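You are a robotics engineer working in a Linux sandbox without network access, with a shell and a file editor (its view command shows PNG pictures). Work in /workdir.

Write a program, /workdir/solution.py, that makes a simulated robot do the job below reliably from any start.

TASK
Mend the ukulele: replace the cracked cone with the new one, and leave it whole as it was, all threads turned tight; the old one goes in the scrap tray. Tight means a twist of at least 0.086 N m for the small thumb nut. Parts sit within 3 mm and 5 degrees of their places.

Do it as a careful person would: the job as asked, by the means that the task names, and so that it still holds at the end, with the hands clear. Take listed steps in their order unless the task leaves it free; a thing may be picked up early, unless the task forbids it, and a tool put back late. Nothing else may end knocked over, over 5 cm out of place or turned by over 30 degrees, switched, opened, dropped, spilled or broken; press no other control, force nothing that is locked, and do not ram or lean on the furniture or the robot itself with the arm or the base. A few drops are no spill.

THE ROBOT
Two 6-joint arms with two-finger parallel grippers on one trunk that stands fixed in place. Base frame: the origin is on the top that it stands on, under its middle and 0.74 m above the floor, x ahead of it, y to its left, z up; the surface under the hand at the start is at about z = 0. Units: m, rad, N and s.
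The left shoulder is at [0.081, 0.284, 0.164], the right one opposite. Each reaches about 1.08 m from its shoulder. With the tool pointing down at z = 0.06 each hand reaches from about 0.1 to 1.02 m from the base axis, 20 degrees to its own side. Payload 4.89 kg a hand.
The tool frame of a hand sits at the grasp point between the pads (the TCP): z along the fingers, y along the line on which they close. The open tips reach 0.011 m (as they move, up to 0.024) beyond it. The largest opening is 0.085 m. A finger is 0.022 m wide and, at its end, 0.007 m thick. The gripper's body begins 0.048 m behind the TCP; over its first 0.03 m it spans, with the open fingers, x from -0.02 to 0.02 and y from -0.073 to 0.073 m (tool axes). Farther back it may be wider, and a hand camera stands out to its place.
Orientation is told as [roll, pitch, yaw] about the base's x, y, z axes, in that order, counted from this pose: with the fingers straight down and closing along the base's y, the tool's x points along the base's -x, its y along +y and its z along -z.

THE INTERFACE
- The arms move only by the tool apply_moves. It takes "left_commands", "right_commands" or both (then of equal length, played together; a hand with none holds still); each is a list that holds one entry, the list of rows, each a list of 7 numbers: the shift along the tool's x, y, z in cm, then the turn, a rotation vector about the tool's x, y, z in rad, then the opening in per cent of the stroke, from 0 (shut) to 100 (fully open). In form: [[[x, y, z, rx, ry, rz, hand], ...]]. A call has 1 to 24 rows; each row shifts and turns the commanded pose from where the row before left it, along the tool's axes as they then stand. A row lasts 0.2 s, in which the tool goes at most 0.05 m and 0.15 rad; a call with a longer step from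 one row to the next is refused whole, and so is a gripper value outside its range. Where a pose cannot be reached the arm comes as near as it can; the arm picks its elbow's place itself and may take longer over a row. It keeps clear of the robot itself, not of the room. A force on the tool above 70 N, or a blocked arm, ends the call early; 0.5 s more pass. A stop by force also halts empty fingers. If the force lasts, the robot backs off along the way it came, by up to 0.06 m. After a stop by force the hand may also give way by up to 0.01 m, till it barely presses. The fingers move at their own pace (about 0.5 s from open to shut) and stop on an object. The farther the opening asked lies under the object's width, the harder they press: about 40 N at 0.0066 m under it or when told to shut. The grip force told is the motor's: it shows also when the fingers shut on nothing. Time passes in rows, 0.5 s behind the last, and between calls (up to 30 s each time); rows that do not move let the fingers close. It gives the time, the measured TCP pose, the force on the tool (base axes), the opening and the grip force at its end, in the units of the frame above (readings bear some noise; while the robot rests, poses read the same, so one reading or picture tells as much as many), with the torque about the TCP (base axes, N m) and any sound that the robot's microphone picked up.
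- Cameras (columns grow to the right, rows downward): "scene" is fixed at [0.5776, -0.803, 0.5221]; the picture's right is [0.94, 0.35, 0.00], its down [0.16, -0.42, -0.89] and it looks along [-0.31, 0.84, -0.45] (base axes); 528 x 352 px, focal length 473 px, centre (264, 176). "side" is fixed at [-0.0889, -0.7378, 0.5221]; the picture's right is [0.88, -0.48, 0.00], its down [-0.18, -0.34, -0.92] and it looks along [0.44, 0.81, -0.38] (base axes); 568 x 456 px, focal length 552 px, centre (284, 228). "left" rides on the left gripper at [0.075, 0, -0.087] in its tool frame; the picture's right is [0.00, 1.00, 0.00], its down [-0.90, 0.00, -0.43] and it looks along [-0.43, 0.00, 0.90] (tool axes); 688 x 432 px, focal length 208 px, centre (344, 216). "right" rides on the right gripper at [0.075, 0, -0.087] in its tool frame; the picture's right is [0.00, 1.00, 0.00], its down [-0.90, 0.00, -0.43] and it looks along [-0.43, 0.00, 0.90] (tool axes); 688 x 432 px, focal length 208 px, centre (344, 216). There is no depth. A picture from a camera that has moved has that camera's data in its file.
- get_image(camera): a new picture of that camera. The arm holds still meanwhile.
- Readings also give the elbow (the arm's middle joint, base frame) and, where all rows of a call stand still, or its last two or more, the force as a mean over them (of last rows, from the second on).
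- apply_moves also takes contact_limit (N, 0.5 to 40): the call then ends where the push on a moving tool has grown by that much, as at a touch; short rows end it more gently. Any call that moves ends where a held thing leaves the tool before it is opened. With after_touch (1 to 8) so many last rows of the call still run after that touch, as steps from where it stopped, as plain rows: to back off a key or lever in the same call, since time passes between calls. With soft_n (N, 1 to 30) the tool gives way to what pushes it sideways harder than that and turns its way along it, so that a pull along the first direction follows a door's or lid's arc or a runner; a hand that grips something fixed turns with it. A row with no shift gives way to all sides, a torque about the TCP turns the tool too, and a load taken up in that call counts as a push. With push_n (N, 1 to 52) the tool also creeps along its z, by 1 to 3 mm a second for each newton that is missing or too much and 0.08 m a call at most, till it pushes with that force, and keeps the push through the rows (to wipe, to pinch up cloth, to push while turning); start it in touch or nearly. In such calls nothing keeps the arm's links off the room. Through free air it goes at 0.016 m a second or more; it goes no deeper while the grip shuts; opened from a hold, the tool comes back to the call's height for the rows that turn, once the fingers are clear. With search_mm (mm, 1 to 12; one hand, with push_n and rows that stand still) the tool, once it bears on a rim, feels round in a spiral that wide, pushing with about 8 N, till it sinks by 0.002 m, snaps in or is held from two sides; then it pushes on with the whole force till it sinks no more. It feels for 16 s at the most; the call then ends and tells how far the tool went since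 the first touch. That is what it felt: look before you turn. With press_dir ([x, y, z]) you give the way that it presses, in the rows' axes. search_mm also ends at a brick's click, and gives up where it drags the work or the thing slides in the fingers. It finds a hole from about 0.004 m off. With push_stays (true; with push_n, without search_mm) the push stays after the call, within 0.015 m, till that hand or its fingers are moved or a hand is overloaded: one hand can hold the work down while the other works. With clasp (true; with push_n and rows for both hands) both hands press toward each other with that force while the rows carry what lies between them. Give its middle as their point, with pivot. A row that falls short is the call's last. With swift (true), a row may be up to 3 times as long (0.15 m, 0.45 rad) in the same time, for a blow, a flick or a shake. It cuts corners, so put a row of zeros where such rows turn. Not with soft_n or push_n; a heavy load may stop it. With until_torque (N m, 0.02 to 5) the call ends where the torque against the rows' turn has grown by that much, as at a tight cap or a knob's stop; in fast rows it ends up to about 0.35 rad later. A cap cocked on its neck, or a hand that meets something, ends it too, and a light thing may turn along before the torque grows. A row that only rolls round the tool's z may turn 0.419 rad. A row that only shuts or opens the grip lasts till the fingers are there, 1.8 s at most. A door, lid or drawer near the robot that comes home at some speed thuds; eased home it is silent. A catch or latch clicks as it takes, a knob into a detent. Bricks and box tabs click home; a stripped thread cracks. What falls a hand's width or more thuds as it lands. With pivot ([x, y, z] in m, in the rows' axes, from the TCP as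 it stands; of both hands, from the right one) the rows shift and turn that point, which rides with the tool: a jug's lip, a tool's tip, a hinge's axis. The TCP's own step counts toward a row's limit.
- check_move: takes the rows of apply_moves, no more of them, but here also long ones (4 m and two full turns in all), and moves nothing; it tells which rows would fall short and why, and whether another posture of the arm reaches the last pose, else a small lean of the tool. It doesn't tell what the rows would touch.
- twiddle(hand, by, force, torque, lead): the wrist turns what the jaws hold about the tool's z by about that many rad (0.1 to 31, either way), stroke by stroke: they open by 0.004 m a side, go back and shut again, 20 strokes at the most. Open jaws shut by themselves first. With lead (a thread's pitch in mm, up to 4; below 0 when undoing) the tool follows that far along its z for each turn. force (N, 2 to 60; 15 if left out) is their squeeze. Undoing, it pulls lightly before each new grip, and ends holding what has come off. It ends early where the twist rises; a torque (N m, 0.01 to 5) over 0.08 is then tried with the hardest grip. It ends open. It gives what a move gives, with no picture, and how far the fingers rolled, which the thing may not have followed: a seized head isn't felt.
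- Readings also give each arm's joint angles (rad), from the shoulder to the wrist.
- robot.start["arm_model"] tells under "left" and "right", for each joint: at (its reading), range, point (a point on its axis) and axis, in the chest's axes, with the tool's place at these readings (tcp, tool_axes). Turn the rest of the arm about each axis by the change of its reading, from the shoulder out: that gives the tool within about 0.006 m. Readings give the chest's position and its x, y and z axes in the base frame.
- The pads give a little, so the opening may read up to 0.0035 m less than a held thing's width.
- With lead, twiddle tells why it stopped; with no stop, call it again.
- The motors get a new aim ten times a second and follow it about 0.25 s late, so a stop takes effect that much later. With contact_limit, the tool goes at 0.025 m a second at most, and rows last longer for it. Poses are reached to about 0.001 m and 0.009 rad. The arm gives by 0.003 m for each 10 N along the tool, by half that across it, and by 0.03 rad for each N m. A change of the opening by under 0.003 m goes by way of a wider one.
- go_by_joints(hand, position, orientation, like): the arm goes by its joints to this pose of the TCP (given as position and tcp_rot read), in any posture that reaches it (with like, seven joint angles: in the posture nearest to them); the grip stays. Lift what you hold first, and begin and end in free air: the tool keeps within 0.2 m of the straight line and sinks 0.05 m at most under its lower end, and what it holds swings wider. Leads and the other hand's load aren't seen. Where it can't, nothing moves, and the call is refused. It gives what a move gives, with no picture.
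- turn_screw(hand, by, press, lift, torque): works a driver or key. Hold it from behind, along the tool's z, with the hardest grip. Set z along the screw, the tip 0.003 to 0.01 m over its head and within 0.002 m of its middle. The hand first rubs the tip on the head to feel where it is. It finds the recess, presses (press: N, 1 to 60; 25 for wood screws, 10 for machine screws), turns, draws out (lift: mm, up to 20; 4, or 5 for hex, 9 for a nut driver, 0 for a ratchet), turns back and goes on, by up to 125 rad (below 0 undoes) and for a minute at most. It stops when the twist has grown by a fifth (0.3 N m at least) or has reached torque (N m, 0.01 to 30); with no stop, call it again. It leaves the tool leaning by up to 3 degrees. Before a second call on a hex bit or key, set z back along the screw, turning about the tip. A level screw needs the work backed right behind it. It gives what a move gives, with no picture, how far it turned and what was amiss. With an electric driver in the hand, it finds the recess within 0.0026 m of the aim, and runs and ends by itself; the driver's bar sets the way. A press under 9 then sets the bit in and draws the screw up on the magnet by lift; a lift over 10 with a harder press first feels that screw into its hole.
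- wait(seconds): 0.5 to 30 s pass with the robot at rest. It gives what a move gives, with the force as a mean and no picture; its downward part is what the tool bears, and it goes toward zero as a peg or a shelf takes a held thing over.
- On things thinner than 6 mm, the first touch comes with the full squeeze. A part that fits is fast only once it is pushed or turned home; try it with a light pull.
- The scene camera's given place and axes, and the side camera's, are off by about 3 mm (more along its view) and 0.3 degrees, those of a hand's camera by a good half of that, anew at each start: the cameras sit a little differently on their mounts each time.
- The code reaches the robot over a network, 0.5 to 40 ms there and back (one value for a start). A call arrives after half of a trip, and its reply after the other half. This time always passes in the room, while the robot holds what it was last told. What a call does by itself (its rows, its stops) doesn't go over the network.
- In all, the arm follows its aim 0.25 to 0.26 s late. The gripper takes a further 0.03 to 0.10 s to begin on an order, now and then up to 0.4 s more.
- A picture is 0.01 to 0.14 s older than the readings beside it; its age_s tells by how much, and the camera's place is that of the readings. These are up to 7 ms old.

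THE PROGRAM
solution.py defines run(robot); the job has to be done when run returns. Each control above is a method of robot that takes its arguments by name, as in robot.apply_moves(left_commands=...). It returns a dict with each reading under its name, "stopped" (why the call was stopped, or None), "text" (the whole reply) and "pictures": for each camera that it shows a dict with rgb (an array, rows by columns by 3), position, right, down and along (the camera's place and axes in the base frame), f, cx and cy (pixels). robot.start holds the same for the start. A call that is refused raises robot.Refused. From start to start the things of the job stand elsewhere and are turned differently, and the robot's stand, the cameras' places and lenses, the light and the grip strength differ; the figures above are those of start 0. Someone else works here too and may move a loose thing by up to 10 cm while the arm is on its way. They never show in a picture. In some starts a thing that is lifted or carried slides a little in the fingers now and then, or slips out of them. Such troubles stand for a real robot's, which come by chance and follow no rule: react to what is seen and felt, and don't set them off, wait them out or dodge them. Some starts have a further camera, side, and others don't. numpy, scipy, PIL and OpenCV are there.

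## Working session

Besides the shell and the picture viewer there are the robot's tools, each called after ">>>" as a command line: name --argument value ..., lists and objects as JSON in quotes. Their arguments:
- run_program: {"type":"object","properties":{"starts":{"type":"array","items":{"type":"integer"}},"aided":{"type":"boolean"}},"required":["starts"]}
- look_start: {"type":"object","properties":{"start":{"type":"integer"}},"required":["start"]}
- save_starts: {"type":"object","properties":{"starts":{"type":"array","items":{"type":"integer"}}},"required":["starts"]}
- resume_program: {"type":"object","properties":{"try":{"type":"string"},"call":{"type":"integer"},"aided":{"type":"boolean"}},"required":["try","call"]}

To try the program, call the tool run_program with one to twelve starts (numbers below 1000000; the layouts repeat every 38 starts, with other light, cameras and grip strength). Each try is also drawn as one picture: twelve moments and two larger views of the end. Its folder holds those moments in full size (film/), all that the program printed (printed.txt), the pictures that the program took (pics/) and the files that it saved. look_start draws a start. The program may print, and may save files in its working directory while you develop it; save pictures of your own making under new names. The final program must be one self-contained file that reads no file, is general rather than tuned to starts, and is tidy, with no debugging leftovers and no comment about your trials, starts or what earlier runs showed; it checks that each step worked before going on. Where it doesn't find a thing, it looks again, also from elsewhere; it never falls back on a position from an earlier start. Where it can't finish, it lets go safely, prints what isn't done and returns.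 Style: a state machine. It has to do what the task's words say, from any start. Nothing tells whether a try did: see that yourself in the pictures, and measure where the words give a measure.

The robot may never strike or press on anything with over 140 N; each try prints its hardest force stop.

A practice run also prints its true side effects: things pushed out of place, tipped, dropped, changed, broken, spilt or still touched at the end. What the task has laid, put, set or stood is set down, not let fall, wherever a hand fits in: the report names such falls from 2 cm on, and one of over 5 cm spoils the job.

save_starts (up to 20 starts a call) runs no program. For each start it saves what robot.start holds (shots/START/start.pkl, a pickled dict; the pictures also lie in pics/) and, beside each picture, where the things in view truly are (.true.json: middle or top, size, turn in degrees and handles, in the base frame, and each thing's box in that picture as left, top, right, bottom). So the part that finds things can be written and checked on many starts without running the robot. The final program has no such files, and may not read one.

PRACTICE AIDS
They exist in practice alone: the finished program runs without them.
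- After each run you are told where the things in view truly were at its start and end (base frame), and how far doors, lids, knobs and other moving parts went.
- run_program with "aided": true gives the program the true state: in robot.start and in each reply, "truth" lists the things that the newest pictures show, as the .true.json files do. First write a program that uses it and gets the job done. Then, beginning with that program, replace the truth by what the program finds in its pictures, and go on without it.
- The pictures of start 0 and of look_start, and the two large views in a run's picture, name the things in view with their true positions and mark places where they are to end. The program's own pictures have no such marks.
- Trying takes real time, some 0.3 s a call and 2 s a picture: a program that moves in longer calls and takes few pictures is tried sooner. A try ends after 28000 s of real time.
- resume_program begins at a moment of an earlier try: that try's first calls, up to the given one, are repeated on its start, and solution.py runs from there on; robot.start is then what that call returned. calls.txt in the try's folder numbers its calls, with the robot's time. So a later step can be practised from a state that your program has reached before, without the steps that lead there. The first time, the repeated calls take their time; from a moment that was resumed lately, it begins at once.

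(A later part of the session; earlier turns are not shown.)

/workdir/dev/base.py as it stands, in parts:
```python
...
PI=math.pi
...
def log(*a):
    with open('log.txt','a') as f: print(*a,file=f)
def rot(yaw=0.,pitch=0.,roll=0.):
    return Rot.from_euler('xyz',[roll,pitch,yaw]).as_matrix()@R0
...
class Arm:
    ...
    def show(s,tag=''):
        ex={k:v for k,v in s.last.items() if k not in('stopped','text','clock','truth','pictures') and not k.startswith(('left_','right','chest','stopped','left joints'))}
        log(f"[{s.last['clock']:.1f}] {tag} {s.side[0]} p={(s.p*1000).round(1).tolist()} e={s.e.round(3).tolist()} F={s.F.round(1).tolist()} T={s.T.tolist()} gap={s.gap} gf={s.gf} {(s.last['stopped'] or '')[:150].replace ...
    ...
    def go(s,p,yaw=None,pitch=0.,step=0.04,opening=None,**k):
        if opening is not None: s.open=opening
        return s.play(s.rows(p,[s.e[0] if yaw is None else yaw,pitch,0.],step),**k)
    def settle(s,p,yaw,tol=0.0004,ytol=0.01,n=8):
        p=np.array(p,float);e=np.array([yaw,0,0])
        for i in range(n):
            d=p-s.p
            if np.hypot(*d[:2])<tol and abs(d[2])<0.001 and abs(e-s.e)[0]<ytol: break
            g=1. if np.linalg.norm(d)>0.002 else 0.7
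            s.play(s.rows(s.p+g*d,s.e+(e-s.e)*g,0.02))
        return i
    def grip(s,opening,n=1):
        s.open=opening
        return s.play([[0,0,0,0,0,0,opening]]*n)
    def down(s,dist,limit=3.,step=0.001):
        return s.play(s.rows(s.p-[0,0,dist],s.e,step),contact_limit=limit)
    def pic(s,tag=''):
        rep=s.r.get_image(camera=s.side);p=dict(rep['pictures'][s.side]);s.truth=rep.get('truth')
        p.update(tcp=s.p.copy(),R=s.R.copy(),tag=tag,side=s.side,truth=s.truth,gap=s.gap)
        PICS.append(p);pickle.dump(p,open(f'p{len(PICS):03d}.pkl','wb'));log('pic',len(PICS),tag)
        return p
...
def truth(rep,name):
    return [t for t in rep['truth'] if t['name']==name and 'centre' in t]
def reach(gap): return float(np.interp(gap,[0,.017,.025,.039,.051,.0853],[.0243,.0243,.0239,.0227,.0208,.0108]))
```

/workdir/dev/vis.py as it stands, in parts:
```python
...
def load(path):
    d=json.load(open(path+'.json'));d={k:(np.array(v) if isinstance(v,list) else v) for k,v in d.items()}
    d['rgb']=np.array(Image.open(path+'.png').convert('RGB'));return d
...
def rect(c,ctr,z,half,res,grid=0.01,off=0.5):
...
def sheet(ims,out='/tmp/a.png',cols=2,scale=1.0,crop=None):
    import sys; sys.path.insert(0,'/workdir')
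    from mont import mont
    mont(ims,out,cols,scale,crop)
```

```bash
cd /workdir; d=$(ls -dt runs/*/ | head -1); echo $d; cut -c1-330 $d/log.txt | grep -v '^pic' | sed 's/ gap=.*gf=[0-9.]* / /'
```

```text
runs/007_start0/
[619.4]  l p=[306.5, -218.9, 169.8] e=[-0.004, -0.002, 0.004] F=[0.0, 0.6, -0.7] T=[-0.02, 0.01, -0.01]  
[ 0.087 -0.22   0.16 ] left hand would fall short: row 1 (row 1: the arm would meet the other arm; short by 0.192 m and 0.0 rad; no clear posture reaches the last pose from here)
[ 0.087 -0.22   0.16 ] left hand would fall short: row 1 (row 1: the arm would meet the other arm; short by 0.191 m and 1.361 rad; no clear posture reaches the last pose from here)
[ 0.087 -0.22   0.16 ] left hand would fall short: row 1 (row 1: the arm would meet the other arm; short by 0.194 m and 1.396 rad; no clear posture reaches the last pose from here)
[ 0.087 -0.22   0.045] left hand would fall short: row 1 (row 1: the arm would meet the other arm; short by 0.195 m and 0.0 rad; no clear posture reaches the last pose from here; it does with the tool turned by [-0.262, 0.0
[ 0.087 -0.22   0.045] left hand would fall short: row 1 (row 1: the arm would meet the other arm; short by 0.208 m and 1.292 rad; no clear posture reaches the last pose from here; it does with the tool turned by [0.0, -0.2
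[ 0.087 -0.22   0.045] left hand would fall short: row 1 (row 1: the arm would meet the other arm; short by 0.221 m and 1.379 rad; no clear posture reaches the last pose from here; it does with the tool turned by [0.0, -0.2
[ 0.05  -0.22   0.045] left hand would fall short: row 1 (row 1: the arm would meet the other arm; short by 0.232 m and 0.0 rad; no clear posture reaches the last pose from here; it does with the tool turned by [-0.262, 0.0
[ 0.05  -0.22   0.045] left hand would fall short: row 1 (row 1: the arm would meet the other arm; short by 0.241 m and 1.309 rad; no clear posture reaches the last pose from here; it does with the tool turned by [0.0, -0.2
[ 0.05  -0.22   0.045] left hand would fall short: row 1 (row 1: the arm would meet the other arm; short by 0.254 m and 1.396 rad; no clear posture reaches the last pose from here; it does with the tool turned by [0.0, -0.2
[ 0.1   -0.25   0.045] left hand would fall short: row 1 (row 1: the arm would meet the other arm; short by 0.189 m and 0.0 rad; no clear posture reaches the last pose from here; it does with the tool turned by [0.0, -0.262
[ 0.1   -0.25   0.045] left hand would fall short: row 1 (row 1: the arm would meet the other arm; short by 0.201 m and 1.292 rad; no clear posture reaches the last pose from here; it does with the tool turned by [0.0, -0.2
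[ 0.1   -0.25   0.045] left hand would fall short: row 1 (row 1: the arm would meet the other arm; short by 0.214 m and 1.379 rad; no clear posture reaches the last pose from here; it does with the tool turned by [-0.192, -
[ 0.087 -0.16   0.045] left hand would fall short: row 1 (row 1: the arm would meet the other arm; short by 0.182 m and 0.0 rad; no clear posture reaches the last pose from here; it does with the tool turned by [-0.262, 0.0
[ 0.087 -0.16   0.045] left hand would fall short: row 1 (row 1: the arm would meet the other arm; short by 0.198 m and 1.187 rad; no clear posture reaches the last pose from here; it does with the tool turned by [0.192, -0
[ 0.087 -0.16   0.045] left hand would fall short: row 1 (row 1: the arm would meet the other arm; short by 0.217 m and 1.326 rad; no clear posture reaches the last pose from here; it does with the tool turned by [-0.262, 0
[624.8] hover 0 0 l p=[307.2, -18.2, 132.4] e=[0.003, 0.004, 0.0] F=[-0.2, 0.8, -1.7] T=[0.03, 0.0, -0.01]  
[626.9] down l p=[307.8, -18.2, 126.8] e=[0.001, 0.004, -0.002] F=[-0.2, 0.1, -0.5] T=[-0.02, -0.01, -0.02] stop 
[631.8] search l p=[305.9, -17.3, 115.1] e=[0.0, 0.002, -0.002] F=[-0.5, 0.1, 1.7] T=[-0.14, -0.07, -0.02] stopped in row 2 (left hand): it sank and bears again, or is held from two sides {'the left tool went since the first touch': [-0.0018, 0.001, -0.0001]}
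   truth cover plate [0.305, -0.017, 0.086] -90.0 0 [0.073, 0.1]
   truth resonator ukulele [0.306, -0.216, 0.047] -90.0 0 [0.008, 0.085]
[636.2] hover 1 0 l p=[308.0, -18.2, 131.7] e=[0.0, -0.005, 0.002] F=[0.4, 0.2, -1.6] T=[0.01, -0.01, 0.01]  
[638.1] down l p=[308.7, -19.3, 126.5] e=[0.0, -0.005, 0.005] F=[-0.7, -0.3, -2.5] T=[-0.02, 0.0, -0.02] stop 
[642.1] search l p=[307.1, -18.4, 115.1] e=[0.002, 0.002, -0.002] F=[-0.8, 0.1, 1.6] T=[-0.1, 0.03, -0.04] stopped in row 2 (left hand): it sank and bears again, or is held from two sides {'the left tool went since the first touch': [-0.0017, 0.001, -0.0104]}
   truth cover plate [0.306, -0.018, 0.086] -90.0 0 [0.073, 0.1]
   truth resonator ukulele [0.306, -0.216, 0.047] -90.0 0 [0.008, 0.085]
[650.2] hover 0 1.5 l p=[307.2, -17.4, 132.0] e=[0.0, 0.003, 0.0] F=[0.6, 0.0, -1.9] T=[0.02, -0.01, -0.01]  
[652.2] down l p=[307.3, -16.7, 126.9] e=[0.0, 0.003, 0.0] F=[0.1, -0.9, -2.0] T=[0.03, 0.01, 0.01] stop 
[655.9] search l p=[306.4, -18.2, 114.5] e=[0.002, 0.0, -0.007] F=[-0.0, -0.8, 1.1] T=[-0.08, 0.04, 0.02] stopped in row 2 (left hand): it sank and bears again, or is held from two sides {'the left tool went since the first touch': [-0.0007, -0.0009, -0.0106]}
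   truth cover plate [0.306, -0.018, 0.086] -90.0 0 [0.073, 0.1]
   truth resonator ukulele [0.306, -0.216, 0.047] -90.0 0 [0.008, 0.085]
[664.1] hover -2 0 l p=[305.8, -17.4, 131.1] e=[-0.007, -0.003, -0.002] F=[-0.5, 1.0, -2.2] T=[-0.01, 0.03, -0.02]  
[666.7] down l p=[304.7, -17.6, 123.8] e=[-0.008, 0.0, -0.003] F=[-0.4, -0.6, -1.6] T=[-0.01, 0.0, 0.0] stop 
[670.9] search l p=[305.7, -17.8, 114.6] e=[0.007, -0.004, 0.009] F=[0.6, 0.4, 2.1] T=[-0.07, -0.11, -0.01] stopped in row 2 (left hand): it sank and bears again, or is held from two sides {'the left tool went since the first touch': [0.0009, 0.0001, -0.0083]}
   truth cover plate [0.305, -0.018, 0.086] -90.0 0 [0.073, 0.1]
   truth resonator ukulele [0.306, -0.216, 0.047] -90.0 0 [0.008, 0.085]
[673.8] hover 0 -2.5 l p=[307.4, -21.0, 131.3] e=[-0.002, -0.007, 0.0] F=[-0.4, 0.6, -2.0] T=[0.02, 0.01, -0.01]  
[675.9] down l p=[307.7, -21.2, 126.2] e=[-0.001, -0.005, 0.005] F=[0.0, 0.1, -1.5] T=[0.02, 0.01, -0.01] stop 
[681.2] search l p=[305.6, -18.9, 114.4] e=[0.005, -0.007, -0.002] F=[0.0, 0.1, 1.9] T=[0.09, 0.19, -0.03] stopped in row 2 (left hand): it sank and bears again, or is held from two sides {'the left tool went since the first touch': [-0.0022, 0.0026, -0.0103]}
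   truth cover plate [0.305, -0.019, 0.086] -90.0 0 [0.073, 0.1]
   truth resonator ukulele [0.306, -0.216, 0.047] -90.0 0 [0.008, 0.085]
[687.3] hover 3 0 l p=[310.5, -18.3, 131.8] e=[0.003, -0.007, 0.002] F=[0.1, -0.6, -1.2] T=[0.02, -0.02, 0.01]  
[689.4] down l p=[308.5, -17.8, 125.8] e=[0.003, -0.007, 0.0] F=[-0.2, 0.3, -1.4] T=[-0.02, 0.0, 0.0] stop 
[694.2] search l p=[306.2, -19.0, 114.1] e=[0.004, -0.005, -0.003] F=[-0.2, 0.1, 1.7] T=[0.0, 0.07, -0.05] stopped in row 2 (left hand): it sank and bears again, or is held from two sides {'the left tool went since the first touch': [-0.0025, -0.001, -0.0106]}
   truth cover plate [0.306, -0.019, 0.086] -90.0 0 [0.073, 0.1]
   truth resonator ukulele [0.306, -0.216, 0.047] -90.0 0 [0.008, 0.085]
[702.3] down l p=[308.1, -18.7, 125.2] e=[-0.002, -0.002, 0.005] F=[0.6, 0.7, -1.6] T=[0.02, 0.01, -0.05] stopped in row 9 (left hand): TOUCH 
   truth cover plate [0.305, -0.018, 0.086] -90.0 0 [0.073, 0.1]
[724.8] hover 0 0 l p=[306.3, 49.9, 114.3] e=[-1.569, 0.005, -0.004] F=[1.0, 0.8, 0.1] T=[-0.03, -0.03, 0.02]  
[727.9] down l p=[305.0, 49.8, 103.8] e=[-1.569, 0.005, -0.004] F=[0.4, 0.3, 0.1] T=[0.02, -0.03, -0.01] stopped in row 13 (left hand): TOUCH 
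[746.2] search l p=[300.7, 49.6, 98.5] e=[-1.574, 0.0, 0.0] F=[0.4, 0.7, 3.6] T=[-0.07, 0.01, 0.01]  {'the left tool went since the first touch': [-0.0051, 0.0003, -0.0001]}
   truth tailpiece [0.301, 0.065, 0.081] -90.0 0 [0.075, 0.087]
[750.6] hover 1 0 l p=[307.2, 50.1, 114.8] e=[-1.574, 0.0, -0.002] F=[0.1, -0.6, -0.8] T=[0.02, 0.0, -0.04]  
[753.0] down l p=[307.1, 49.8, 108.6] e=[-1.574, 0.001, -0.002] F=[0.3, 0.4, 0.1] T=[0.02, 0.02, 0.02] stopped in row 9 (left hand): TOUCH 
[765.0] search l p=[301.9, 48.9, 98.8] e=[-1.562, 0.009, -0.002] F=[-0.3, 0.1, 3.8] T=[0.0, 0.0, 0.01] stopped in row 2 (left hand): it sank and bears again, or is held from two sides {'the left tool went since the first touch': [-0.005, -0.0013, -0.0098]}
   truth tailpiece [0.302, 0.064, 0.081] -90.0 1 [0.075, 0.088]
[769.3] hover 0 1.5 l p=[305.8, 51.5, 114.6] e=[-1.569, 0.001, 0.005] F=[-0.4, 0.4, -1.1] T=[-0.02, -0.02, -0.01]  
[771.4] down l p=[306.7, 50.9, 108.5] e=[-1.569, 0.001, 0.005] F=[-0.1, -0.6, -0.4] T=[-0.01, -0.02, 0.0] stopped in row 8 (left hand): TOUCH 
[783.6] search l p=[301.9, 50.5, 98.8] e=[-1.557, 0.007, 0.0] F=[-0.3, -0.2, 3.8] T=[-0.03, 0.0, 0.0] stopped in row 2 (left hand): it sank and bears again, or is held from two sides {'the left tool went since the first touch': [-0.0053, -0.0006, -0.0098]}
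   truth tailpiece [0.302, 0.066, 0.081] -89.0 1 [0.075, 0.088]
[790.2] hover -2 0 l p=[303.9, 50.1, 114.0] e=[-1.573, -0.002, 0.002] F=[0.6, 0.1, -0.3] T=[0.0, 0.03, -0.01]  
[792.2] down l p=[303.7, 49.8, 108.6] e=[-1.573, -0.002, 0.002] F=[0.1, -0.4, -0.6] T=[0.02, 0.01, -0.03] stopped in row 7 (left hand): TOUCH 
[796.8] search l p=[302.0, 49.5, 98.6] e=[-1.569, 0.004, -0.002] F=[-0.9, 0.4, 2.8] T=[-0.02, -0.01, 0.01] stopped in row 2 (left hand): it sank and bears again, or is held from two sides {'the left tool went since the first touch': [-0.002, -0.0005, -0.0098]}
   truth tailpiece [0.302, 0.065, 0.081] -90.0 1 [0.075, 0.087]
[804.0] down l p=[305.7, 50.1, 108.5] e=[-1.569, 0.005, -0.002] F=[-0.3, 0.1, 0.5] T=[0.01, -0.01, 0.0] stopped in row 8 (left hand): TOUCH 
   truth tailpiece [0.306, 0.062, 0.091] -92.0 23 [0.075, 0.106]
   truth small thumb nut [0.257, -0.126, 0.112] -88.0 1 [0.104, 0.119]
[826.1] hover 1 0 l p=[241.4, -71.2, 117.4] e=[0.0, 0.0, -0.007] F=[0.4, -0.6, 0.0] T=[-0.01, 0.0, 0.01]  
[829.1] down l p=[242.0, -70.3, 109.0] e=[-0.002, 0.0, -0.005] F=[-0.3, -0.2, 0.4] T=[0.0, -0.02, -0.01] stopped in row 12 (left hand): TOUCH 
   truth small thumb nut [0.241, -0.071, 0.09] -88.0 1 [0.082, 0.097]
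[833.9] search l p=[245.8, -69.7, 103.8] e=[-0.002, 0.0, -0.011] F=[0.0, 0.4, 4.1] T=[-0.03, 0.01, 0.0] stopped in row 2 (left hand): it sank and bears again, or is held from two sides {'the left tool went since the first touch': [0.0035, 0.0008, -0.005]}
   truth small thumb nut [0.245, -0.07, 0.084] -88.0 1 [0.077, 0.092]
[838.1] hover 0 1.5 l p=[240.1, -69.8, 117.3] e=[-0.0, 0.002, -0.002] F=[0.0, 0.6, 0.3] T=[0.02, -0.01, -0.04]  
[840.8] down l p=[240.5, -68.9, 108.7] e=[-0.0, 0.002, -0.002] F=[-0.8, 0.7, 0.0] T=[0.01, 0.03, 0.06] stopped in row 11 (left hand): TOUCH 
   truth small thumb nut [0.239, -0.069, 0.089] -88.0 1 [0.082, 0.097]
[848.1] search l p=[238.7, -71.4, 105.8] e=[-0.002, -0.009, -0.002] F=[0.1, 0.5, 4.4] T=[-0.01, -0.01, -0.01] stopped in row 2 (left hand): it sank and bears again, or is held from two sides {'the left tool went since the first touch': [-0.0018, -0.0025, -0.0029]}
   truth small thumb nut [0.238, -0.071, 0.087] -88.0 0 [0.079, 0.094]
[853.0] hover -2.5 0 l p=[237.9, -71.3, 117.2] e=[0.005, 0.002, 0.002] F=[0.1, 0.3, -0.5] T=[0.0, 0.01, 0.01]  
[855.9] down l p=[239.8, -71.0, 108.1] e=[-0.003, 0.002, 0.0] F=[0.4, 0.2, 1.1] T=[0.03, 0.04, 0.02] stopped in row 12 (left hand): TOUCH 
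   truth small thumb nut [0.239, -0.071, 0.089] -88.0 1 [0.081, 0.097]
[859.9] search l p=[238.9, -70.9, 105.4] e=[-0.003, -0.007, -0.007] F=[-0.3, -0.4, 3.9] T=[0.03, -0.05, 0.0] stopped in row 2 (left hand): it sank and bears again, or is held from two sides {'the left tool went since the first touch': [-0.0002, 0.0002, -0.0002]}
   truth small thumb nut [0.238, -0.071, 0.087] -88.0 0 [0.079, 0.094]
[863.3] hover 0 0 l p=[239.8, -71.4, 117.8] e=[0.005, -0.007, -0.005] F=[0.6, -0.6, -0.6] T=[0.0, -0.04, -0.01]  
[866.0] down l p=[238.2, -72.1, 108.3] e=[0.005, -0.005, -0.005] F=[-0.5, 0.0, -0.9] T=[-0.03, -0.01, 0.0] stopped in row 11 (left hand): TOUCH 
   truth small thumb nut [0.237, -0.072, 0.09] -88.0 0 [0.082, 0.097]
[871.9] search l p=[238.7, -71.2, 104.9] e=[0.005, -0.002, 0.003] F=[-0.2, 0.6, 4.6] T=[-0.02, -0.01, 0.0] stopped in row 2 (left hand): it sank and bears again, or is held from two sides {'the left tool went since the first touch': [0.0007, 0.0011, -0.0031]}
   truth small thumb nut [0.238, -0.071, 0.087] -88.0 0 [0.079, 0.094]
[931.6] tw l p=[237.4, -70.4, 101.7] e=[-3.661, 0.009, -0.002] F=[-0.0, 0.0, 0.1] T=[0.01, 0.0, 0.0]  {'fingers rolled': 19.373, 'strokes': 7}
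   truth small thumb nut [0.238, -0.071, 0.085] -119.0 0 [0.077, 0.092]
[1009.2] tw l p=[237.8, -70.7, 99.2] e=[-2.239, -0.005, 0.007] F=[-0.0, 0.1, -0.0] T=[0.0, -0.03, 0.02] the twist at the wrist rose to the torque asked for {'fingers rolled': 18.361, 'strokes': 8}
   truth small thumb nut [0.238, -0.071, 0.083] -97.0 0 [0.075, 0.09]
```

```bash
cd /workdir; cat > /tmp/c.py <<'E'
import sys; sys.path.insert(0,'/workdir/dev')
from vis import *
c=load('runs/003_start0/pics/004_left')
a=rect(c,(0.3,0.0),0.0,(0.5,0.8),0.002,0.1)
c=load('shots/21/pics/000_left')
b=rect(c,(0.5,0.4),-0.74,(1.0,0.8),0.004,0.2)
sheet([a,b,load('shots/21/pics/000_left')['rgb'],load('shots/31/pics/000_scene')['rgb']])
E
python3 /tmp/c.py
```

```text
(no output)
```

View /tmp/a.png

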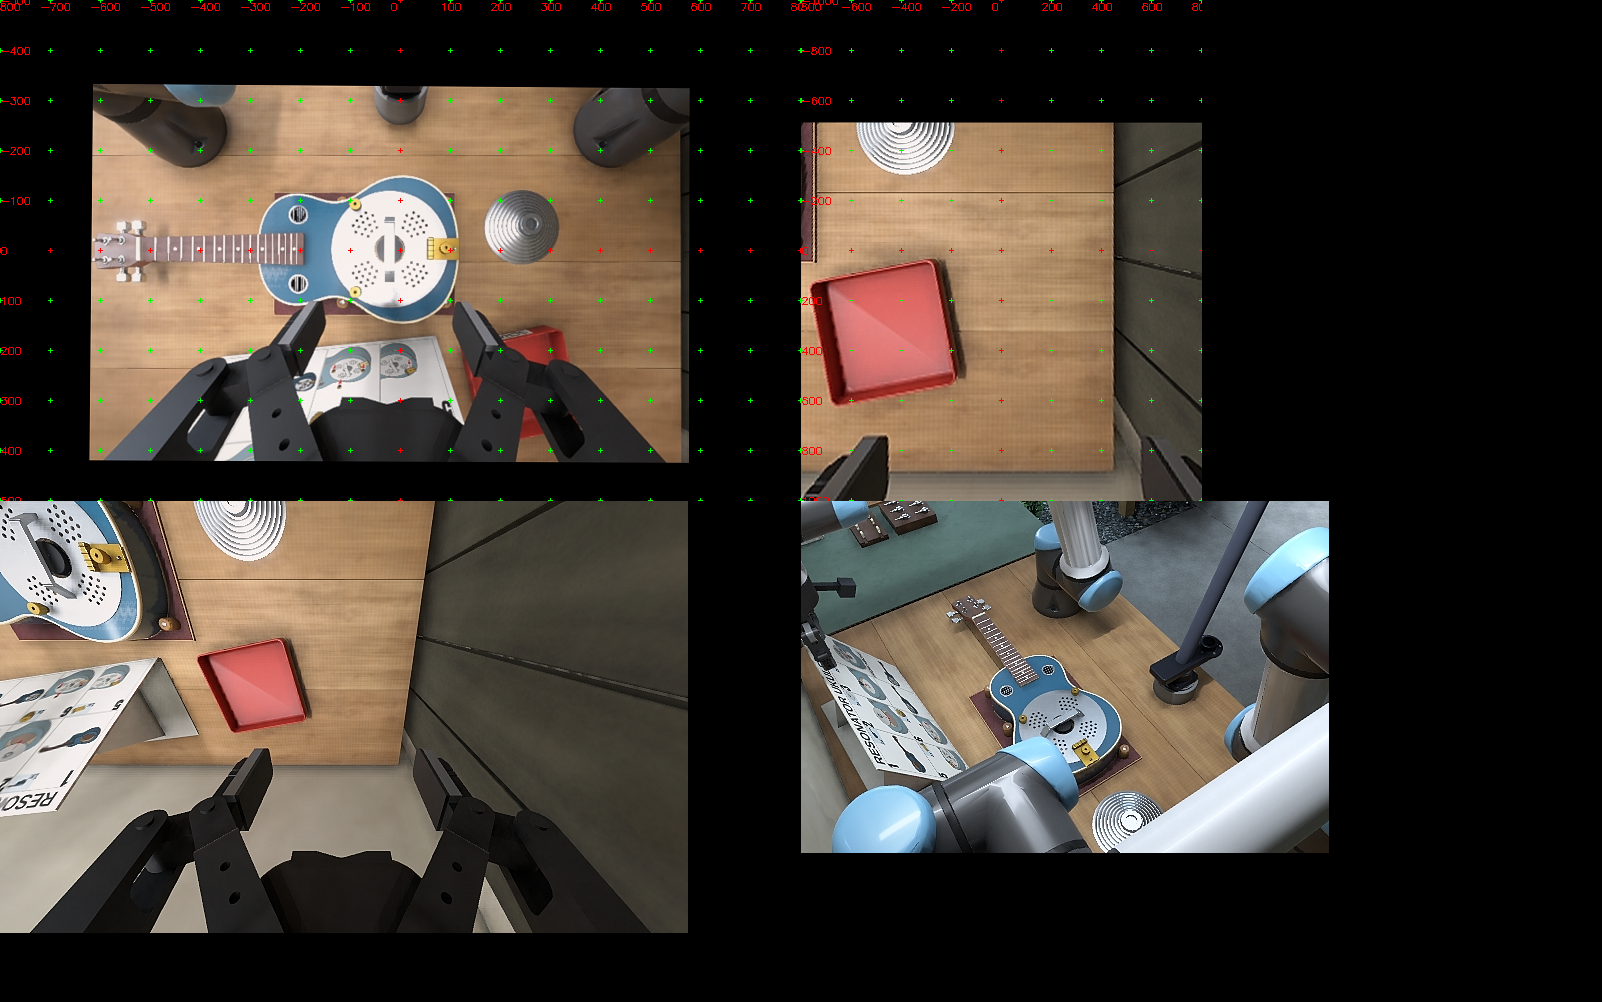

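```bash
cd /workdir; cat > dev/lay.py <<'E'
import json,glob,os,numpy as np
def layout(s):
    th={}
    for f in glob.glob(f'/workdir/shots/{s}/pics/*.true.json'):
        for t in json.load(open(f))['things']:
            if 'centre' in t: th[t['name']]=t
    return th
STARTS=[s for s in range(38) if s!=36]
E
cat > /tmp/c.py <<'E'
import sys; sys.path.insert(0,'/workdir/dev')
from lay import *
def box(X,Y,t,hx,hy):
    a=np.radians(t['yaw']);dx=X-t['centre'][0];dy=Y-t['centre'][1]
    u=np.abs(dx*np.cos(a)+dy*np.sin(a))-hx;v=np.abs(-dx*np.sin(a)+dy*np.cos(a))-hy
    return np.hypot(np.maximum(u,0),np.maximum(v,0))
for s in STARTS:
    t=layout(s);cx,cy=t['cover plate']['centre'][:2]
    X,Y=np.meshgrid(np.arange(0,.8,.005),np.arange(0,.6,.005))
    cone=t['new cone']['centre']
    d=np.minimum.reduce([box(X,Y,t['scrap tray'],.09,.09),box(X,Y,t['leaflet'],.21,.097),np.hypot(X-cone[0],Y-cone[1])-.074,box(X,Y,dict(centre=[cx,cy],yaw=0),.125,.135),cx+.43-X,cy+.58-Y])
    d[(np.hypot(X-.06,Y-.42)<.26)|(X<.18)]=0
    k=d.argmax();print(s,(cx,cy),'best',X.flat[k].round(3),Y.flat[k].round(3),'clear',(d.max()-.092).round(3),'cone r',np.hypot(cone[0]-.06,cone[1]-.42).round(3),cone[:2], 'leaf',round(t['leaflet']['centre'][0]-cx,3))
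E
python3 /tmp/c.py
```

```text
0 (0.307, -0.02) best 0.375 0.42 clear 0.048 cone r 0.263 [0.253, 0.242] leaf 0.276
1 (0.357, 0.03) best 0.645 0.475 clear 0.043 cone r 0.188 [0.243, 0.375] leaf 0.297
2 (0.307, -0.02) best 0.59 0.415 clear 0.053 cone r 0.242 [0.071, 0.178] leaf 0.28
3 (0.307, -0.02) best 0.32 0.4 clear 0.064 cone r 0.151 [0.079, 0.27] leaf 0.307
4 (0.357, -0.02) best 0.325 0.4 clear 0.063 cone r 0.206 [0.161, 0.24] leaf 0.28
5 (0.357, -0.02) best 0.325 0.41 clear 0.055 cone r 0.23 [0.192, 0.232] leaf 0.27
6 (0.307, -0.02) best 0.365 0.415 clear 0.053 cone r 0.221 [0.211, 0.258] leaf 0.298
7 (0.357, 0.03) best 0.33 0.475 clear 0.043 cone r 0.207 [0.224, 0.293] leaf 0.273
8 (0.307, -0.02) best 0.32 0.435 clear 0.033 cone r 0.237 [0.192, 0.223] leaf 0.316
9 (0.307, -0.02) best 0.595 0.42 clear 0.048 cone r 0.221 [0.121, 0.208] leaf 0.302
10 (0.357, 0.03) best 0.66 0.48 clear 0.035 cone r 0.206 [0.249, 0.337] leaf 0.261
11 (0.307, -0.02) best 0.61 0.435 clear 0.033 cone r 0.211 [0.139, 0.224] leaf 0.28
12 (0.307, -0.02) best 0.49 0.435 clear 0.033 cone r 0.262 [0.303, 0.323] leaf 0.275
13 (0.307, -0.02) best 0.615 0.44 clear 0.028 cone r 0.197 [0.084, 0.224] leaf 0.257
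14 (0.307, -0.02) best 0.37 0.435 clear 0.033 cone r 0.211 [0.228, 0.292] leaf 0.311
15 (0.307, -0.02) best 0.62 0.44 clear 0.025 cone r 0.202 [0.223, 0.301] leaf 0.302
16 (0.307, -0.02) best 0.32 0.435 clear 0.028 cone r 0.23 [0.112, 0.196] leaf 0.257
17 (0.307, -0.02) best 0.32 0.41 clear 0.054 cone r 0.181 [0.133, 0.254] leaf 0.265
18 (0.357, 0.03) best 0.64 0.465 clear 0.052 cone r 0.235 [0.115, 0.192] leaf 0.269
19 (0.257, -0.02) best 0.545 0.425 clear 0.043 cone r 0.232 [0.036, 0.189] leaf 0.258
20 (0.307, -0.02) best 0.33 0.41 clear 0.056 cone r 0.201 [0.172, 0.253] leaf 0.258
21 (0.357, 0.03) best 0.395 0.47 clear 0.048 cone r 0.245 [0.27, 0.293] leaf 0.278
22 (0.257, -0.02) best 0.32 0.425 clear 0.042 cone r 0.241 [0.013, 0.184] leaf 0.284
23 (0.257, 0.03) best 0.4 0.47 clear 0.043 cone r 0.221 [0.256, 0.318] leaf 0.27
24 (0.357, 0.03) best 0.445 0.46 clear 0.054 cone r 0.302 [0.324, 0.274] leaf 0.316
25 (0.357, 0.03) best 0.66 0.49 clear 0.028 cone r 0.186 [0.24, 0.374] leaf 0.275
26 (0.257, -0.02) best 0.55 0.425 clear 0.04 cone r 0.176 [0.073, 0.244] leaf 0.313
27 (0.257, -0.02) best 0.535 0.145 clear 0.059 cone r 0.177 [0.091, 0.246] leaf 0.292
28 (0.307, -0.02) best 0.615 0.445 clear 0.023 cone r 0.22 [0.19, 0.242] leaf 0.267
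29 (0.307, -0.02) best 0.32 0.425 clear 0.042 cone r 0.178 [0.102, 0.247] leaf 0.253
30 (0.307, -0.02) best 0.59 0.425 clear 0.043 cone r 0.195 [0.104, 0.23] leaf 0.291
31 (0.307, -0.02) best 0.565 0.385 clear 0.079 cone r 0.318 [0.3, 0.211] leaf 0.31
32 (0.307, -0.02) best 0.615 0.44 clear 0.028 cone r 0.227 [0.173, 0.223] leaf 0.279
33 (0.307, -0.02) best 0.61 0.11 clear 0.031 cone r 0.189 [0.078, 0.232] leaf 0.26
34 (0.357, -0.02) best 0.43 0.43 clear 0.036 cone r 0.323 [0.335, 0.25] leaf 0.272
35 (0.307, -0.02) best 0.32 0.4 clear 0.068 cone r 0.21 [0.065, 0.21] leaf 0.275
37 (0.257, 0.03) best 0.395 0.46 clear 0.058 cone r 0.195 [0.223, 0.313] leaf 0.238
```

```bash
cd /workdir; cat > dev/e6.py <<'E'
def polar(A,az,r,z):
    b=np.array([0.06,0.42 if A.side=='left' else -0.42]);return np.array([b[0]+r*math.cos(az),b[1]+r*math.sin(az),z])
def run(robot):
    L=Arm(robot,'left');Rr=Arm(robot,'right')
    c=np.array(truth(robot.start,'cover plate')[0]['centre']);c[2]=0
    V=lambda x,y,z: c+np.array([x,y,z])/1000
    def chk(A,p,R):
        d=A.R.T@(np.array(p)-A.p)*100;rv=Rot.from_matrix(A.R.T@R).as_rotvec()
        r=robot.check_move(**{A.side+'_commands':[[[*map(float,d),*map(float,rv),0.]]]});log('chk',np.round(p,3),r['text'][:200])
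    def cal(A):
        for x,y,z,yaw,pit in ((20,0,170,0,.5),(10,0,135,0,0),(0,-10,135,-PI/2,0),(0,10,135,PI/2,0),(0,40,180,PI/2,.35)):
            A.go(V(x,y,z),yaw,pit);A.grip(100);A.pic('cal')
        A.go(V(0,0,250),0)
    Rr.go([*Rr.p[:2],.42]);L.go([*L.p[:2],.42])
    Rr.go(polar(Rr,-.2,.36,.6),0);Rr.go(polar(Rr,-.85,.28,.66),-1.3);Rr.show('park')
    L.go([.38,0.02,.33],0,.44);L.pic('over');L.th('new cone');L.th('scrap tray')
    cal(L)
    L.go([.5,0.3,.36],0,.44);L.pic('over2');L.th('new cone');L.th('scrap tray')
    L.go([.36,0.3,.36],0,.44);L.pic('over3');L.th('new cone');L.th('scrap tray')
    L.go(polar(L,-.7,.34,.62),-.3);L.go(polar(L,-1.2,.29,.66),-.8);L.go(polar(L,-1.7,.28,.66),-1.2);L.show('park')
    Rr.go(polar(Rr,0,.36,.6),0);Rr.go([.33,-.15,.35],0);cal(Rr)
    cone=np.array(truth(robot.start,'new cone')[0]['centre'])
    for rep in range(2):
        Rr.go([c[0]-.03,cone[1]-.02,.2],PI/2,opening=70);Rr.show('via');Rr.pic('via');t=Rr.th('new cone');cone=np.array(t['centre']) if t else cone
        chk(Rr,[cone[0],cone[1],.045],rot(PI/2))
        Rr.go([cone[0],cone[1],.13]);Rr.show('above');Rr.pic('above');cone=np.array(Rr.th('new cone')['centre'])
        Rr.go([cone[0],cone[1],.075]);Rr.pic('near');cone=np.array(Rr.th('new cone')['centre'])
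        p=[cone[0],cone[1],.021+reach(.04)];Rr.settle(p,PI/2);Rr.show('at')
        if np.linalg.norm(Rr.p-p)>.004: return
        Rr.grip(0,2);Rr.show('grip');Rr.pic('held');Rr.th('new cone')
        for q in ([*cone[:2],.15],[c[0]-.03,cone[1]-.02,.15],V(0,0,155),[c[0]-.03,cone[1]-.02,.15],[*cone[:2],.15],[*cone[:2],.055]):
            Rr.go(q,step=.025);Rr.show('carry')
            if Rr.last['stopped']: log(Rr.last['text'][-600:])
            if Rr.last['stopped'] or Rr.gap<.03 or q[2]==.155: Rr.pic('carry')
            Rr.truth=Rr.last['truth'];Rr.th('new cone')
            if Rr.gap<.03: return
        Rr.down(.02);Rr.show('set');Rr.grip(70);Rr.go([*cone[:2],.15])
E
cat dev/base.py dev/e6.py > solution.py
```

```text
(no output)
```

>>> run_program --starts '[3,22,26,25,27,29,19,37,13,24]' --aided true

```text
start 3: the program ran to its end; ended at 81 s after 68 calls; force stops 0; side effects: none; picture: runs/008_start3/film.png
truly, at the start (base frame, m): new cone middle [0.079, 0.27, 0.014], turned 78.0 degrees; biscuit bridge middle [0.307, -0.02, 0.077], turned -90.0 degrees; cover plate middle [0.307, -0.02, 0.086], turned -90.0 degrees; tailpiece middle [0.307, 0.064, 0.081], turned -90.0 degrees; small thumb nut middle [0.307, 0.064, 0.086], turned -90.0 degrees; small thumb nut middle [0.373, -0.072, 0.083], turned -90.0 degrees; small thumb nut middle [0.241, -0.072, 0.083], turned -90.0 degrees; cracked cone middle [0.307, -0.02, 0.059], turned -90.0 degrees; scrap tray top [0.524, 0.207, 0.004], turned -96.0 degrees; scrap tray middle [0.524, 0.207, 0.018], turned -96.0 degrees; leaflet middle [0.614, -0.152, 0.133], turned -93.0 degrees; resonator ukulele middle [0.307, -0.218, 0.047], turned -90.0 degrees
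truly, at the end (base frame, m): new cone middle [0.298, 0.004, 0.128], turned 73.0 degrees; biscuit bridge middle [0.307, -0.016, 0.077], turned -90.0 degrees; cover plate middle [0.307, -0.016, 0.086], turned -90.0 degrees; tailpiece middle [0.307, 0.068, 0.081], turned -90.0 degrees; small thumb nut middle [0.307, 0.068, 0.086], turned -89.0 degrees; small thumb nut middle [0.373, -0.067, 0.083], turned -90.0 degrees; small thumb nut middle [0.241, -0.068, 0.083], turned -90.0 degrees; cracked cone middle [0.307, -0.016, 0.059], turned -90.0 degrees; scrap tray top [0.524, 0.207, 0.004], turned -96.0 degrees; resonator ukulele middle [0.307, -0.214, 0.047], turned -90.0 degrees; scrap tray middle [0.524, 0.207, 0.018], turned -96.0 degrees; leaflet middle [0.614, -0.152, 0.133], turned -93.0 degrees

start 22: the program ran to its end; ended at 111 s after 88 calls; force stops 0; side effects: none; picture: runs/008_start22/film.png
truly, at the start (base frame, m): new cone middle [0.013, 0.184, 0.014], turned 98.0 degrees; biscuit bridge middle [0.257, -0.02, 0.077], turned -90.0 degrees; cover plate middle [0.257, -0.02, 0.086], turned -90.0 degrees; tailpiece middle [0.257, 0.064, 0.081], turned -90.0 degrees; small thumb nut middle [0.257, 0.064, 0.086], turned -90.0 degrees; small thumb nut middle [0.323, -0.072, 0.083], turned -90.0 degrees; small thumb nut middle [0.191, -0.072, 0.083], turned -90.0 degrees; cracked cone middle [0.257, -0.02, 0.059], turned -90.0 degrees; scrap tray top [0.476, 0.217, 0.004], turned -105.0 degrees; leaflet middle [0.541, -0.177, 0.133], turned -93.0 degrees; scrap tray middle [0.476, 0.217, 0.018], turned -105.0 degrees; resonator ukulele middle [0.257, -0.218, 0.047], turned -90.0 degrees
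truly, at the end (base frame, m): new cone middle [0.014, 0.183, 0.014], turned 99.0 degrees; biscuit bridge middle [0.257, -0.02, 0.077], turned -90.0 degrees; cover plate middle [0.257, -0.02, 0.086], turned -90.0 degrees; tailpiece middle [0.257, 0.064, 0.081], turned -90.0 degrees; small thumb nut middle [0.257, 0.064, 0.086], turned -90.0 degrees; small thumb nut middle [0.323, -0.072, 0.083], turned -90.0 degrees; small thumb nut middle [0.191, -0.072, 0.083], turned -90.0 degrees; cracked cone middle [0.257, -0.02, 0.059], turned -90.0 degrees; scrap tray top [0.476, 0.217, 0.004], turned -105.0 degrees; resonator ukulele middle [0.257, -0.218, 0.047], turned -90.0 degrees

start 26: the program ran to its end; ended at 121 s after 101 calls; force stops 0; side effects: none; picture: runs/008_start26/film.png
truly, at the start (base frame, m): new cone middle [0.073, 0.244, 0.014], turned 167.0 degrees; biscuit bridge middle [0.257, -0.02, 0.077], turned -90.0 degrees; cover plate middle [0.257, -0.02, 0.086], turned -90.0 degrees; tailpiece middle [0.257, 0.064, 0.081], turned -90.0 degrees; small thumb nut middle [0.257, 0.064, 0.086], turned -90.0 degrees; small thumb nut middle [0.323, -0.072, 0.083], turned -90.0 degrees; small thumb nut middle [0.191, -0.072, 0.083], turned -90.0 degrees; cracked cone middle [0.257, -0.02, 0.059], turned -90.0 degrees; scrap tray top [0.391, 0.265, 0.004], turned -125.0 degrees; leaflet middle [0.57, -0.126, 0.133], turned -87.0 degrees; scrap tray middle [0.391, 0.265, 0.018], turned -125.0 degrees; resonator ukulele middle [0.257, -0.218, 0.047], turned -90.0 degrees
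truly, at the end (base frame, m): new cone middle [0.072, 0.245, 0.014], turned 166.0 degrees; biscuit bridge middle [0.257, -0.02, 0.077], turned -90.0 degrees; cover plate middle [0.257, -0.02, 0.086], turned -90.0 degrees; tailpiece middle [0.257, 0.064, 0.081], turned -90.0 degrees; small thumb nut middle [0.257, 0.064, 0.086], turned -90.0 degrees; small thumb nut middle [0.323, -0.072, 0.083], turned -90.0 degrees; small thumb nut middle [0.191, -0.072, 0.083], turned -90.0 degrees; cracked cone middle [0.257, -0.02, 0.059], turned -90.0 degrees; scrap tray top [0.391, 0.265, 0.004], turned -125.0 degrees; scrap tray middle [0.391, 0.265, 0.018], turned -125.0 degrees

start 25: the program ran to its end; ended at 97 s after 81 calls; force stops 0; side effects: none; picture: runs/008_start25/film.png
truly, at the start (base frame, m): new cone middle [0.24, 0.374, 0.014], turned -99.0 degrees; biscuit bridge middle [0.357, 0.03, 0.077], turned -90.0 degrees; cover plate middle [0.357, 0.03, 0.086], turned -90.0 degrees; tailpiece middle [0.357, 0.114, 0.081], turned -90.0 degrees; small thumb nut middle [0.357, 0.114, 0.086], turned -90.0 degrees; small thumb nut middle [0.423, -0.022, 0.083], turned -90.0 degrees; small thumb nut middle [0.291, -0.022, 0.083], turned -90.0 degrees; cracked cone middle [0.357, 0.03, 0.059], turned -90.0 degrees; scrap tray top [0.486, 0.328, 0.004], turned -108.0 degrees; leaflet middle [0.632, -0.105, 0.133], turned -90.0 degrees; resonator ukulele middle [0.357, -0.168, 0.047], turned -90.0 degrees; scrap tray middle [0.486, 0.328, 0.018], turned -108.0 degrees
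truly, at the end (base frame, m): new cone middle [0.226, 0.45, 0.014], turned -99.0 degrees; biscuit bridge middle [0.357, 0.03, 0.077], turned -90.0 degrees; cover plate middle [0.357, 0.03, 0.086], turned -90.0 degrees; tailpiece middle [0.357, 0.114, 0.081], turned -90.0 degrees; small thumb nut middle [0.357, 0.114, 0.086], turned -90.0 degrees; small thumb nut middle [0.423, -0.022, 0.083], turned -90.0 degrees; small thumb nut middle [0.291, -0.022, 0.083], turned -90.0 degrees; cracked cone middle [0.357, 0.03, 0.059], turned -90.0 degrees; scrap tray top [0.486, 0.328, 0.004], turned -108.0 degrees; scrap tray middle [0.486, 0.328, 0.018], turned -108.0 degrees

start 27: the program ran to its end; ended at 118 s after 99 calls; force stops 0; side effects: none; picture: runs/008_start27/film.png
truly, at the start (base frame, m): new cone middle [0.091, 0.246, 0.014], turned 179.0 degrees; biscuit bridge middle [0.257, -0.02, 0.077], turned -90.0 degrees; cover plate middle [0.257, -0.02, 0.086], turned -90.0 degrees; tailpiece middle [0.257, 0.064, 0.081], turned -90.0 degrees; small thumb nut middle [0.257, 0.064, 0.086], turned -90.0 degrees; small thumb nut middle [0.323, -0.072, 0.083], turned -90.0 degrees; small thumb nut middle [0.191, -0.072, 0.083], turned -90.0 degrees; cracked cone middle [0.257, -0.02, 0.059], turned -90.0 degrees; scrap tray top [0.339, 0.287, 0.004], turned -124.0 degrees; leaflet middle [0.549, -0.216, 0.133], turned -90.0 degrees; scrap tray middle [0.339, 0.287, 0.018], turned -124.0 degrees; resonator ukulele middle [0.257, -0.218, 0.047], turned -90.0 degrees
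truly, at the end (base frame, m): new cone middle [0.091, 0.248, 0.014], turned 179.0 degrees; biscuit bridge middle [0.257, -0.02, 0.077], turned -90.0 degrees; cover plate middle [0.257, -0.02, 0.086], turned -90.0 degrees; tailpiece middle [0.257, 0.064, 0.081], turned -90.0 degrees; small thumb nut middle [0.257, 0.064, 0.086], turned -90.0 degrees; small thumb nut middle [0.323, -0.072, 0.083], turned -90.0 degrees; small thumb nut middle [0.191, -0.072, 0.083], turned -90.0 degrees; cracked cone middle [0.257, -0.02, 0.059], turned -90.0 degrees; scrap tray top [0.339, 0.287, 0.004], turned -124.0 degrees; scrap tray middle [0.339, 0.287, 0.018], turned -124.0 degrees

start 29: the program ran to its end; ended at 119 s after 100 calls; force stops 0; side effects: none; picture: runs/008_start29/film.png
truly, at the start (base frame, m): new cone middle [0.102, 0.247, 0.014], turned -31.0 degrees; biscuit bridge middle [0.307, -0.02, 0.077], turned -90.0 degrees; cover plate middle [0.307, -0.02, 0.086], turned -90.0 degrees; tailpiece middle [0.307, 0.064, 0.081], turned -90.0 degrees; small thumb nut middle [0.307, 0.064, 0.086], turned -90.0 degrees; small thumb nut middle [0.373, -0.072, 0.083], turned -90.0 degrees; small thumb nut middle [0.241, -0.072, 0.083], turned -90.0 degrees; cracked cone middle [0.307, -0.02, 0.059], turned -90.0 degrees; scrap tray top [0.507, 0.256, 0.004], turned -71.0 degrees; leaflet middle [0.56, -0.189, 0.133], turned -92.0 degrees; resonator ukulele middle [0.307, -0.218, 0.047], turned -90.0 degrees; scrap tray middle [0.507, 0.256, 0.018], turned -71.0 degrees
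truly, at the end (base frame, m): new cone middle [0.103, 0.246, 0.014], turned -31.0 degrees; biscuit bridge middle [0.307, -0.02, 0.077], turned -90.0 degrees; cover plate middle [0.307, -0.02, 0.086], turned -90.0 degrees; tailpiece middle [0.307, 0.064, 0.081], turned -90.0 degrees; small thumb nut middle [0.307, 0.064, 0.086], turned -90.0 degrees; small thumb nut middle [0.373, -0.072, 0.083], turned -90.0 degrees; small thumb nut middle [0.241, -0.072, 0.083], turned -90.0 degrees; cracked cone middle [0.307, -0.02, 0.059], turned -90.0 degrees; scrap tray top [0.507, 0.256, 0.004], turned -71.0 degrees; scrap tray middle [0.507, 0.256, 0.018], turned -71.0 degrees

start 19: the program ran to its end; ended at 111 s after 87 calls; force stops 0; side effects: none; picture: runs/008_start19/film.png
truly, at the start (base frame, m): new cone middle [0.036, 0.189, 0.014], turned -171.0 degrees; biscuit bridge middle [0.257, -0.02, 0.077], turned -90.0 degrees; cover plate middle [0.257, -0.02, 0.086], turned -90.0 degrees; tailpiece middle [0.257, 0.064, 0.081], turned -90.0 degrees; small thumb nut middle [0.257, 0.064, 0.086], turned -90.0 degrees; small thumb nut middle [0.323, -0.072, 0.083], turned -90.0 degrees; small thumb nut middle [0.191, -0.072, 0.083], turned -90.0 degrees; cracked cone middle [0.257, -0.02, 0.059], turned -90.0 degrees; scrap tray top [0.372, 0.26, 0.004], turned -117.0 degrees; leaflet middle [0.515, -0.213, 0.133], turned -85.0 degrees; scrap tray middle [0.372, 0.26, 0.018], turned -117.0 degrees; resonator ukulele middle [0.257, -0.218, 0.047], turned -90.0 degrees
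truly, at the end (base frame, m): new cone middle [0.036, 0.191, 0.014], turned -170.0 degrees; biscuit bridge middle [0.257, -0.02, 0.077], turned -90.0 degrees; cover plate middle [0.257, -0.02, 0.086], turned -90.0 degrees; tailpiece middle [0.257, 0.064, 0.081], turned -90.0 degrees; small thumb nut middle [0.257, 0.064, 0.086], turned -90.0 degrees; small thumb nut middle [0.323, -0.072, 0.083], turned -90.0 degrees; small thumb nut middle [0.191, -0.072, 0.083], turned -90.0 degrees; cracked cone middle [0.257, -0.02, 0.059], turned -90.0 degrees; scrap tray top [0.372, 0.26, 0.004], turned -117.0 degrees; scrap tray middle [0.372, 0.26, 0.018], turned -117.0 degrees; resonator ukulele middle [0.257, -0.218, 0.047], turned -90.0 degrees

start 37: the program ran to its end; ended at 114 s after 101 calls; force stops 0; side effects: none; picture: runs/008_start37/film.png
truly, at the start (base frame, m): new cone middle [0.223, 0.313, 0.014], turned -23.0 degrees; biscuit bridge middle [0.257, 0.03, 0.077], turned -90.0 degrees; cover plate middle [0.257, 0.03, 0.086], turned -90.0 degrees; tailpiece middle [0.257, 0.114, 0.081], turned -90.0 degrees; small thumb nut middle [0.257, 0.114, 0.086], turned -90.0 degrees; small thumb nut middle [0.323, -0.022, 0.083], turned -90.0 degrees; small thumb nut middle [0.191, -0.022, 0.083], turned -90.0 degrees; cracked cone middle [0.257, 0.03, 0.059], turned -90.0 degrees; scrap tray top [0.529, 0.216, 0.004], turned -113.0 degrees; leaflet middle [0.495, -0.153, 0.133], turned -92.0 degrees; resonator ukulele middle [0.257, -0.168, 0.047], turned -90.0 degrees; scrap tray middle [0.529, 0.216, 0.018], turned -113.0 degrees
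truly, at the end (base frame, m): new cone middle [0.222, 0.312, 0.014], turned -22.0 degrees; biscuit bridge middle [0.257, 0.03, 0.077], turned -90.0 degrees; cover plate middle [0.257, 0.03, 0.086], turned -90.0 degrees; tailpiece middle [0.257, 0.114, 0.081], turned -90.0 degrees; small thumb nut middle [0.257, 0.114, 0.086], turned -90.0 degrees; small thumb nut middle [0.323, -0.022, 0.083], turned -90.0 degrees; small thumb nut middle [0.191, -0.022, 0.083], turned -90.0 degrees; cracked cone middle [0.257, 0.03, 0.059], turned -90.0 degrees; scrap tray top [0.529, 0.216, 0.004], turned -113.0 degrees; scrap tray middle [0.529, 0.216, 0.018], turned -113.0 degrees; resonator ukulele middle [0.257, -0.168, 0.047], turned -90.0 degrees

start 13: the program ran to its end; ended at 115 s after 90 calls; force stops 0; side effects: none; picture: runs/008_start13/film.png
truly, at the start (base frame, m): new cone middle [0.084, 0.224, 0.014], turned -80.0 degrees; biscuit bridge middle [0.307, -0.02, 0.077], turned -90.0 degrees; cover plate middle [0.307, -0.02, 0.086], turned -90.0 degrees; tailpiece middle [0.307, 0.064, 0.081], turned -90.0 degrees; small thumb nut middle [0.307, 0.064, 0.086], turned -90.0 degrees; small thumb nut middle [0.373, -0.072, 0.083], turned -90.0 degrees; small thumb nut middle [0.241, -0.072, 0.083], turned -90.0 degrees; cracked cone middle [0.307, -0.02, 0.059], turned -90.0 degrees; scrap tray top [0.441, 0.276, 0.004], turned -76.0 degrees; leaflet middle [0.564, -0.103, 0.133], turned -95.0 degrees; scrap tray middle [0.441, 0.276, 0.018], turned -76.0 degrees; resonator ukulele middle [0.307, -0.218, 0.047], turned -90.0 degrees
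truly, at the end (base frame, m): new cone middle [0.086, 0.22, 0.014], turned -79.0 degrees; biscuit bridge middle [0.307, -0.02, 0.077], turned -90.0 degrees; cover plate middle [0.307, -0.02, 0.086], turned -90.0 degrees; tailpiece middle [0.307, 0.064, 0.081], turned -90.0 degrees; small thumb nut middle [0.307, 0.064, 0.086], turned -90.0 degrees; small thumb nut middle [0.373, -0.072, 0.083], turned -90.0 degrees; small thumb nut middle [0.241, -0.072, 0.083], turned -90.0 degrees; cracked cone middle [0.307, -0.02, 0.059], turned -90.0 degrees; scrap tray top [0.441, 0.276, 0.004], turned -76.0 degrees; scrap tray middle [0.441, 0.276, 0.018], turned -76.0 degrees

start 24: the program ran to its end; ended at 109 s after 92 calls; force stops 0; side effects: none; picture: runs/008_start24/film.png
truly, at the start (base frame, m): new cone middle [0.324, 0.274, 0.014], turned -71.0 degrees; biscuit bridge middle [0.357, 0.03, 0.077], turned -90.0 degrees; cover plate middle [0.357, 0.03, 0.086], turned -90.0 degrees; tailpiece middle [0.357, 0.114, 0.081], turned -90.0 degrees; small thumb nut middle [0.357, 0.114, 0.086], turned -90.0 degrees; small thumb nut middle [0.423, -0.022, 0.083], turned -90.0 degrees; small thumb nut middle [0.291, -0.022, 0.083], turned -90.0 degrees; cracked cone middle [0.357, 0.03, 0.059], turned -90.0 degrees; scrap tray top [0.615, 0.27, 0.004], turned -116.0 degrees; leaflet middle [0.673, -0.139, 0.133], turned -88.0 degrees; scrap tray middle [0.615, 0.27, 0.018], turned -116.0 degrees; resonator ukulele middle [0.357, -0.168, 0.047], turned -90.0 degrees
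truly, at the end (base frame, m): new cone middle [0.325, 0.274, 0.014], turned -72.0 degrees; biscuit bridge middle [0.357, 0.03, 0.077], turned -90.0 degrees; cover plate middle [0.357, 0.03, 0.086], turned -90.0 degrees; tailpiece middle [0.357, 0.114, 0.081], turned -90.0 degrees; small thumb nut middle [0.357, 0.114, 0.086], turned -90.0 degrees; small thumb nut middle [0.423, -0.022, 0.083], turned -90.0 degrees; small thumb nut middle [0.291, -0.022, 0.083], turned -90.0 degrees; cracked cone middle [0.357, 0.03, 0.059], turned -90.0 degrees; scrap tray top [0.615, 0.27, 0.004], turned -116.0 degrees; scrap tray middle [0.615, 0.27, 0.018], turned -116.0 degrees; resonator ukulele middle [0.357, -0.168, 0.047], turned -90.0 degrees
```

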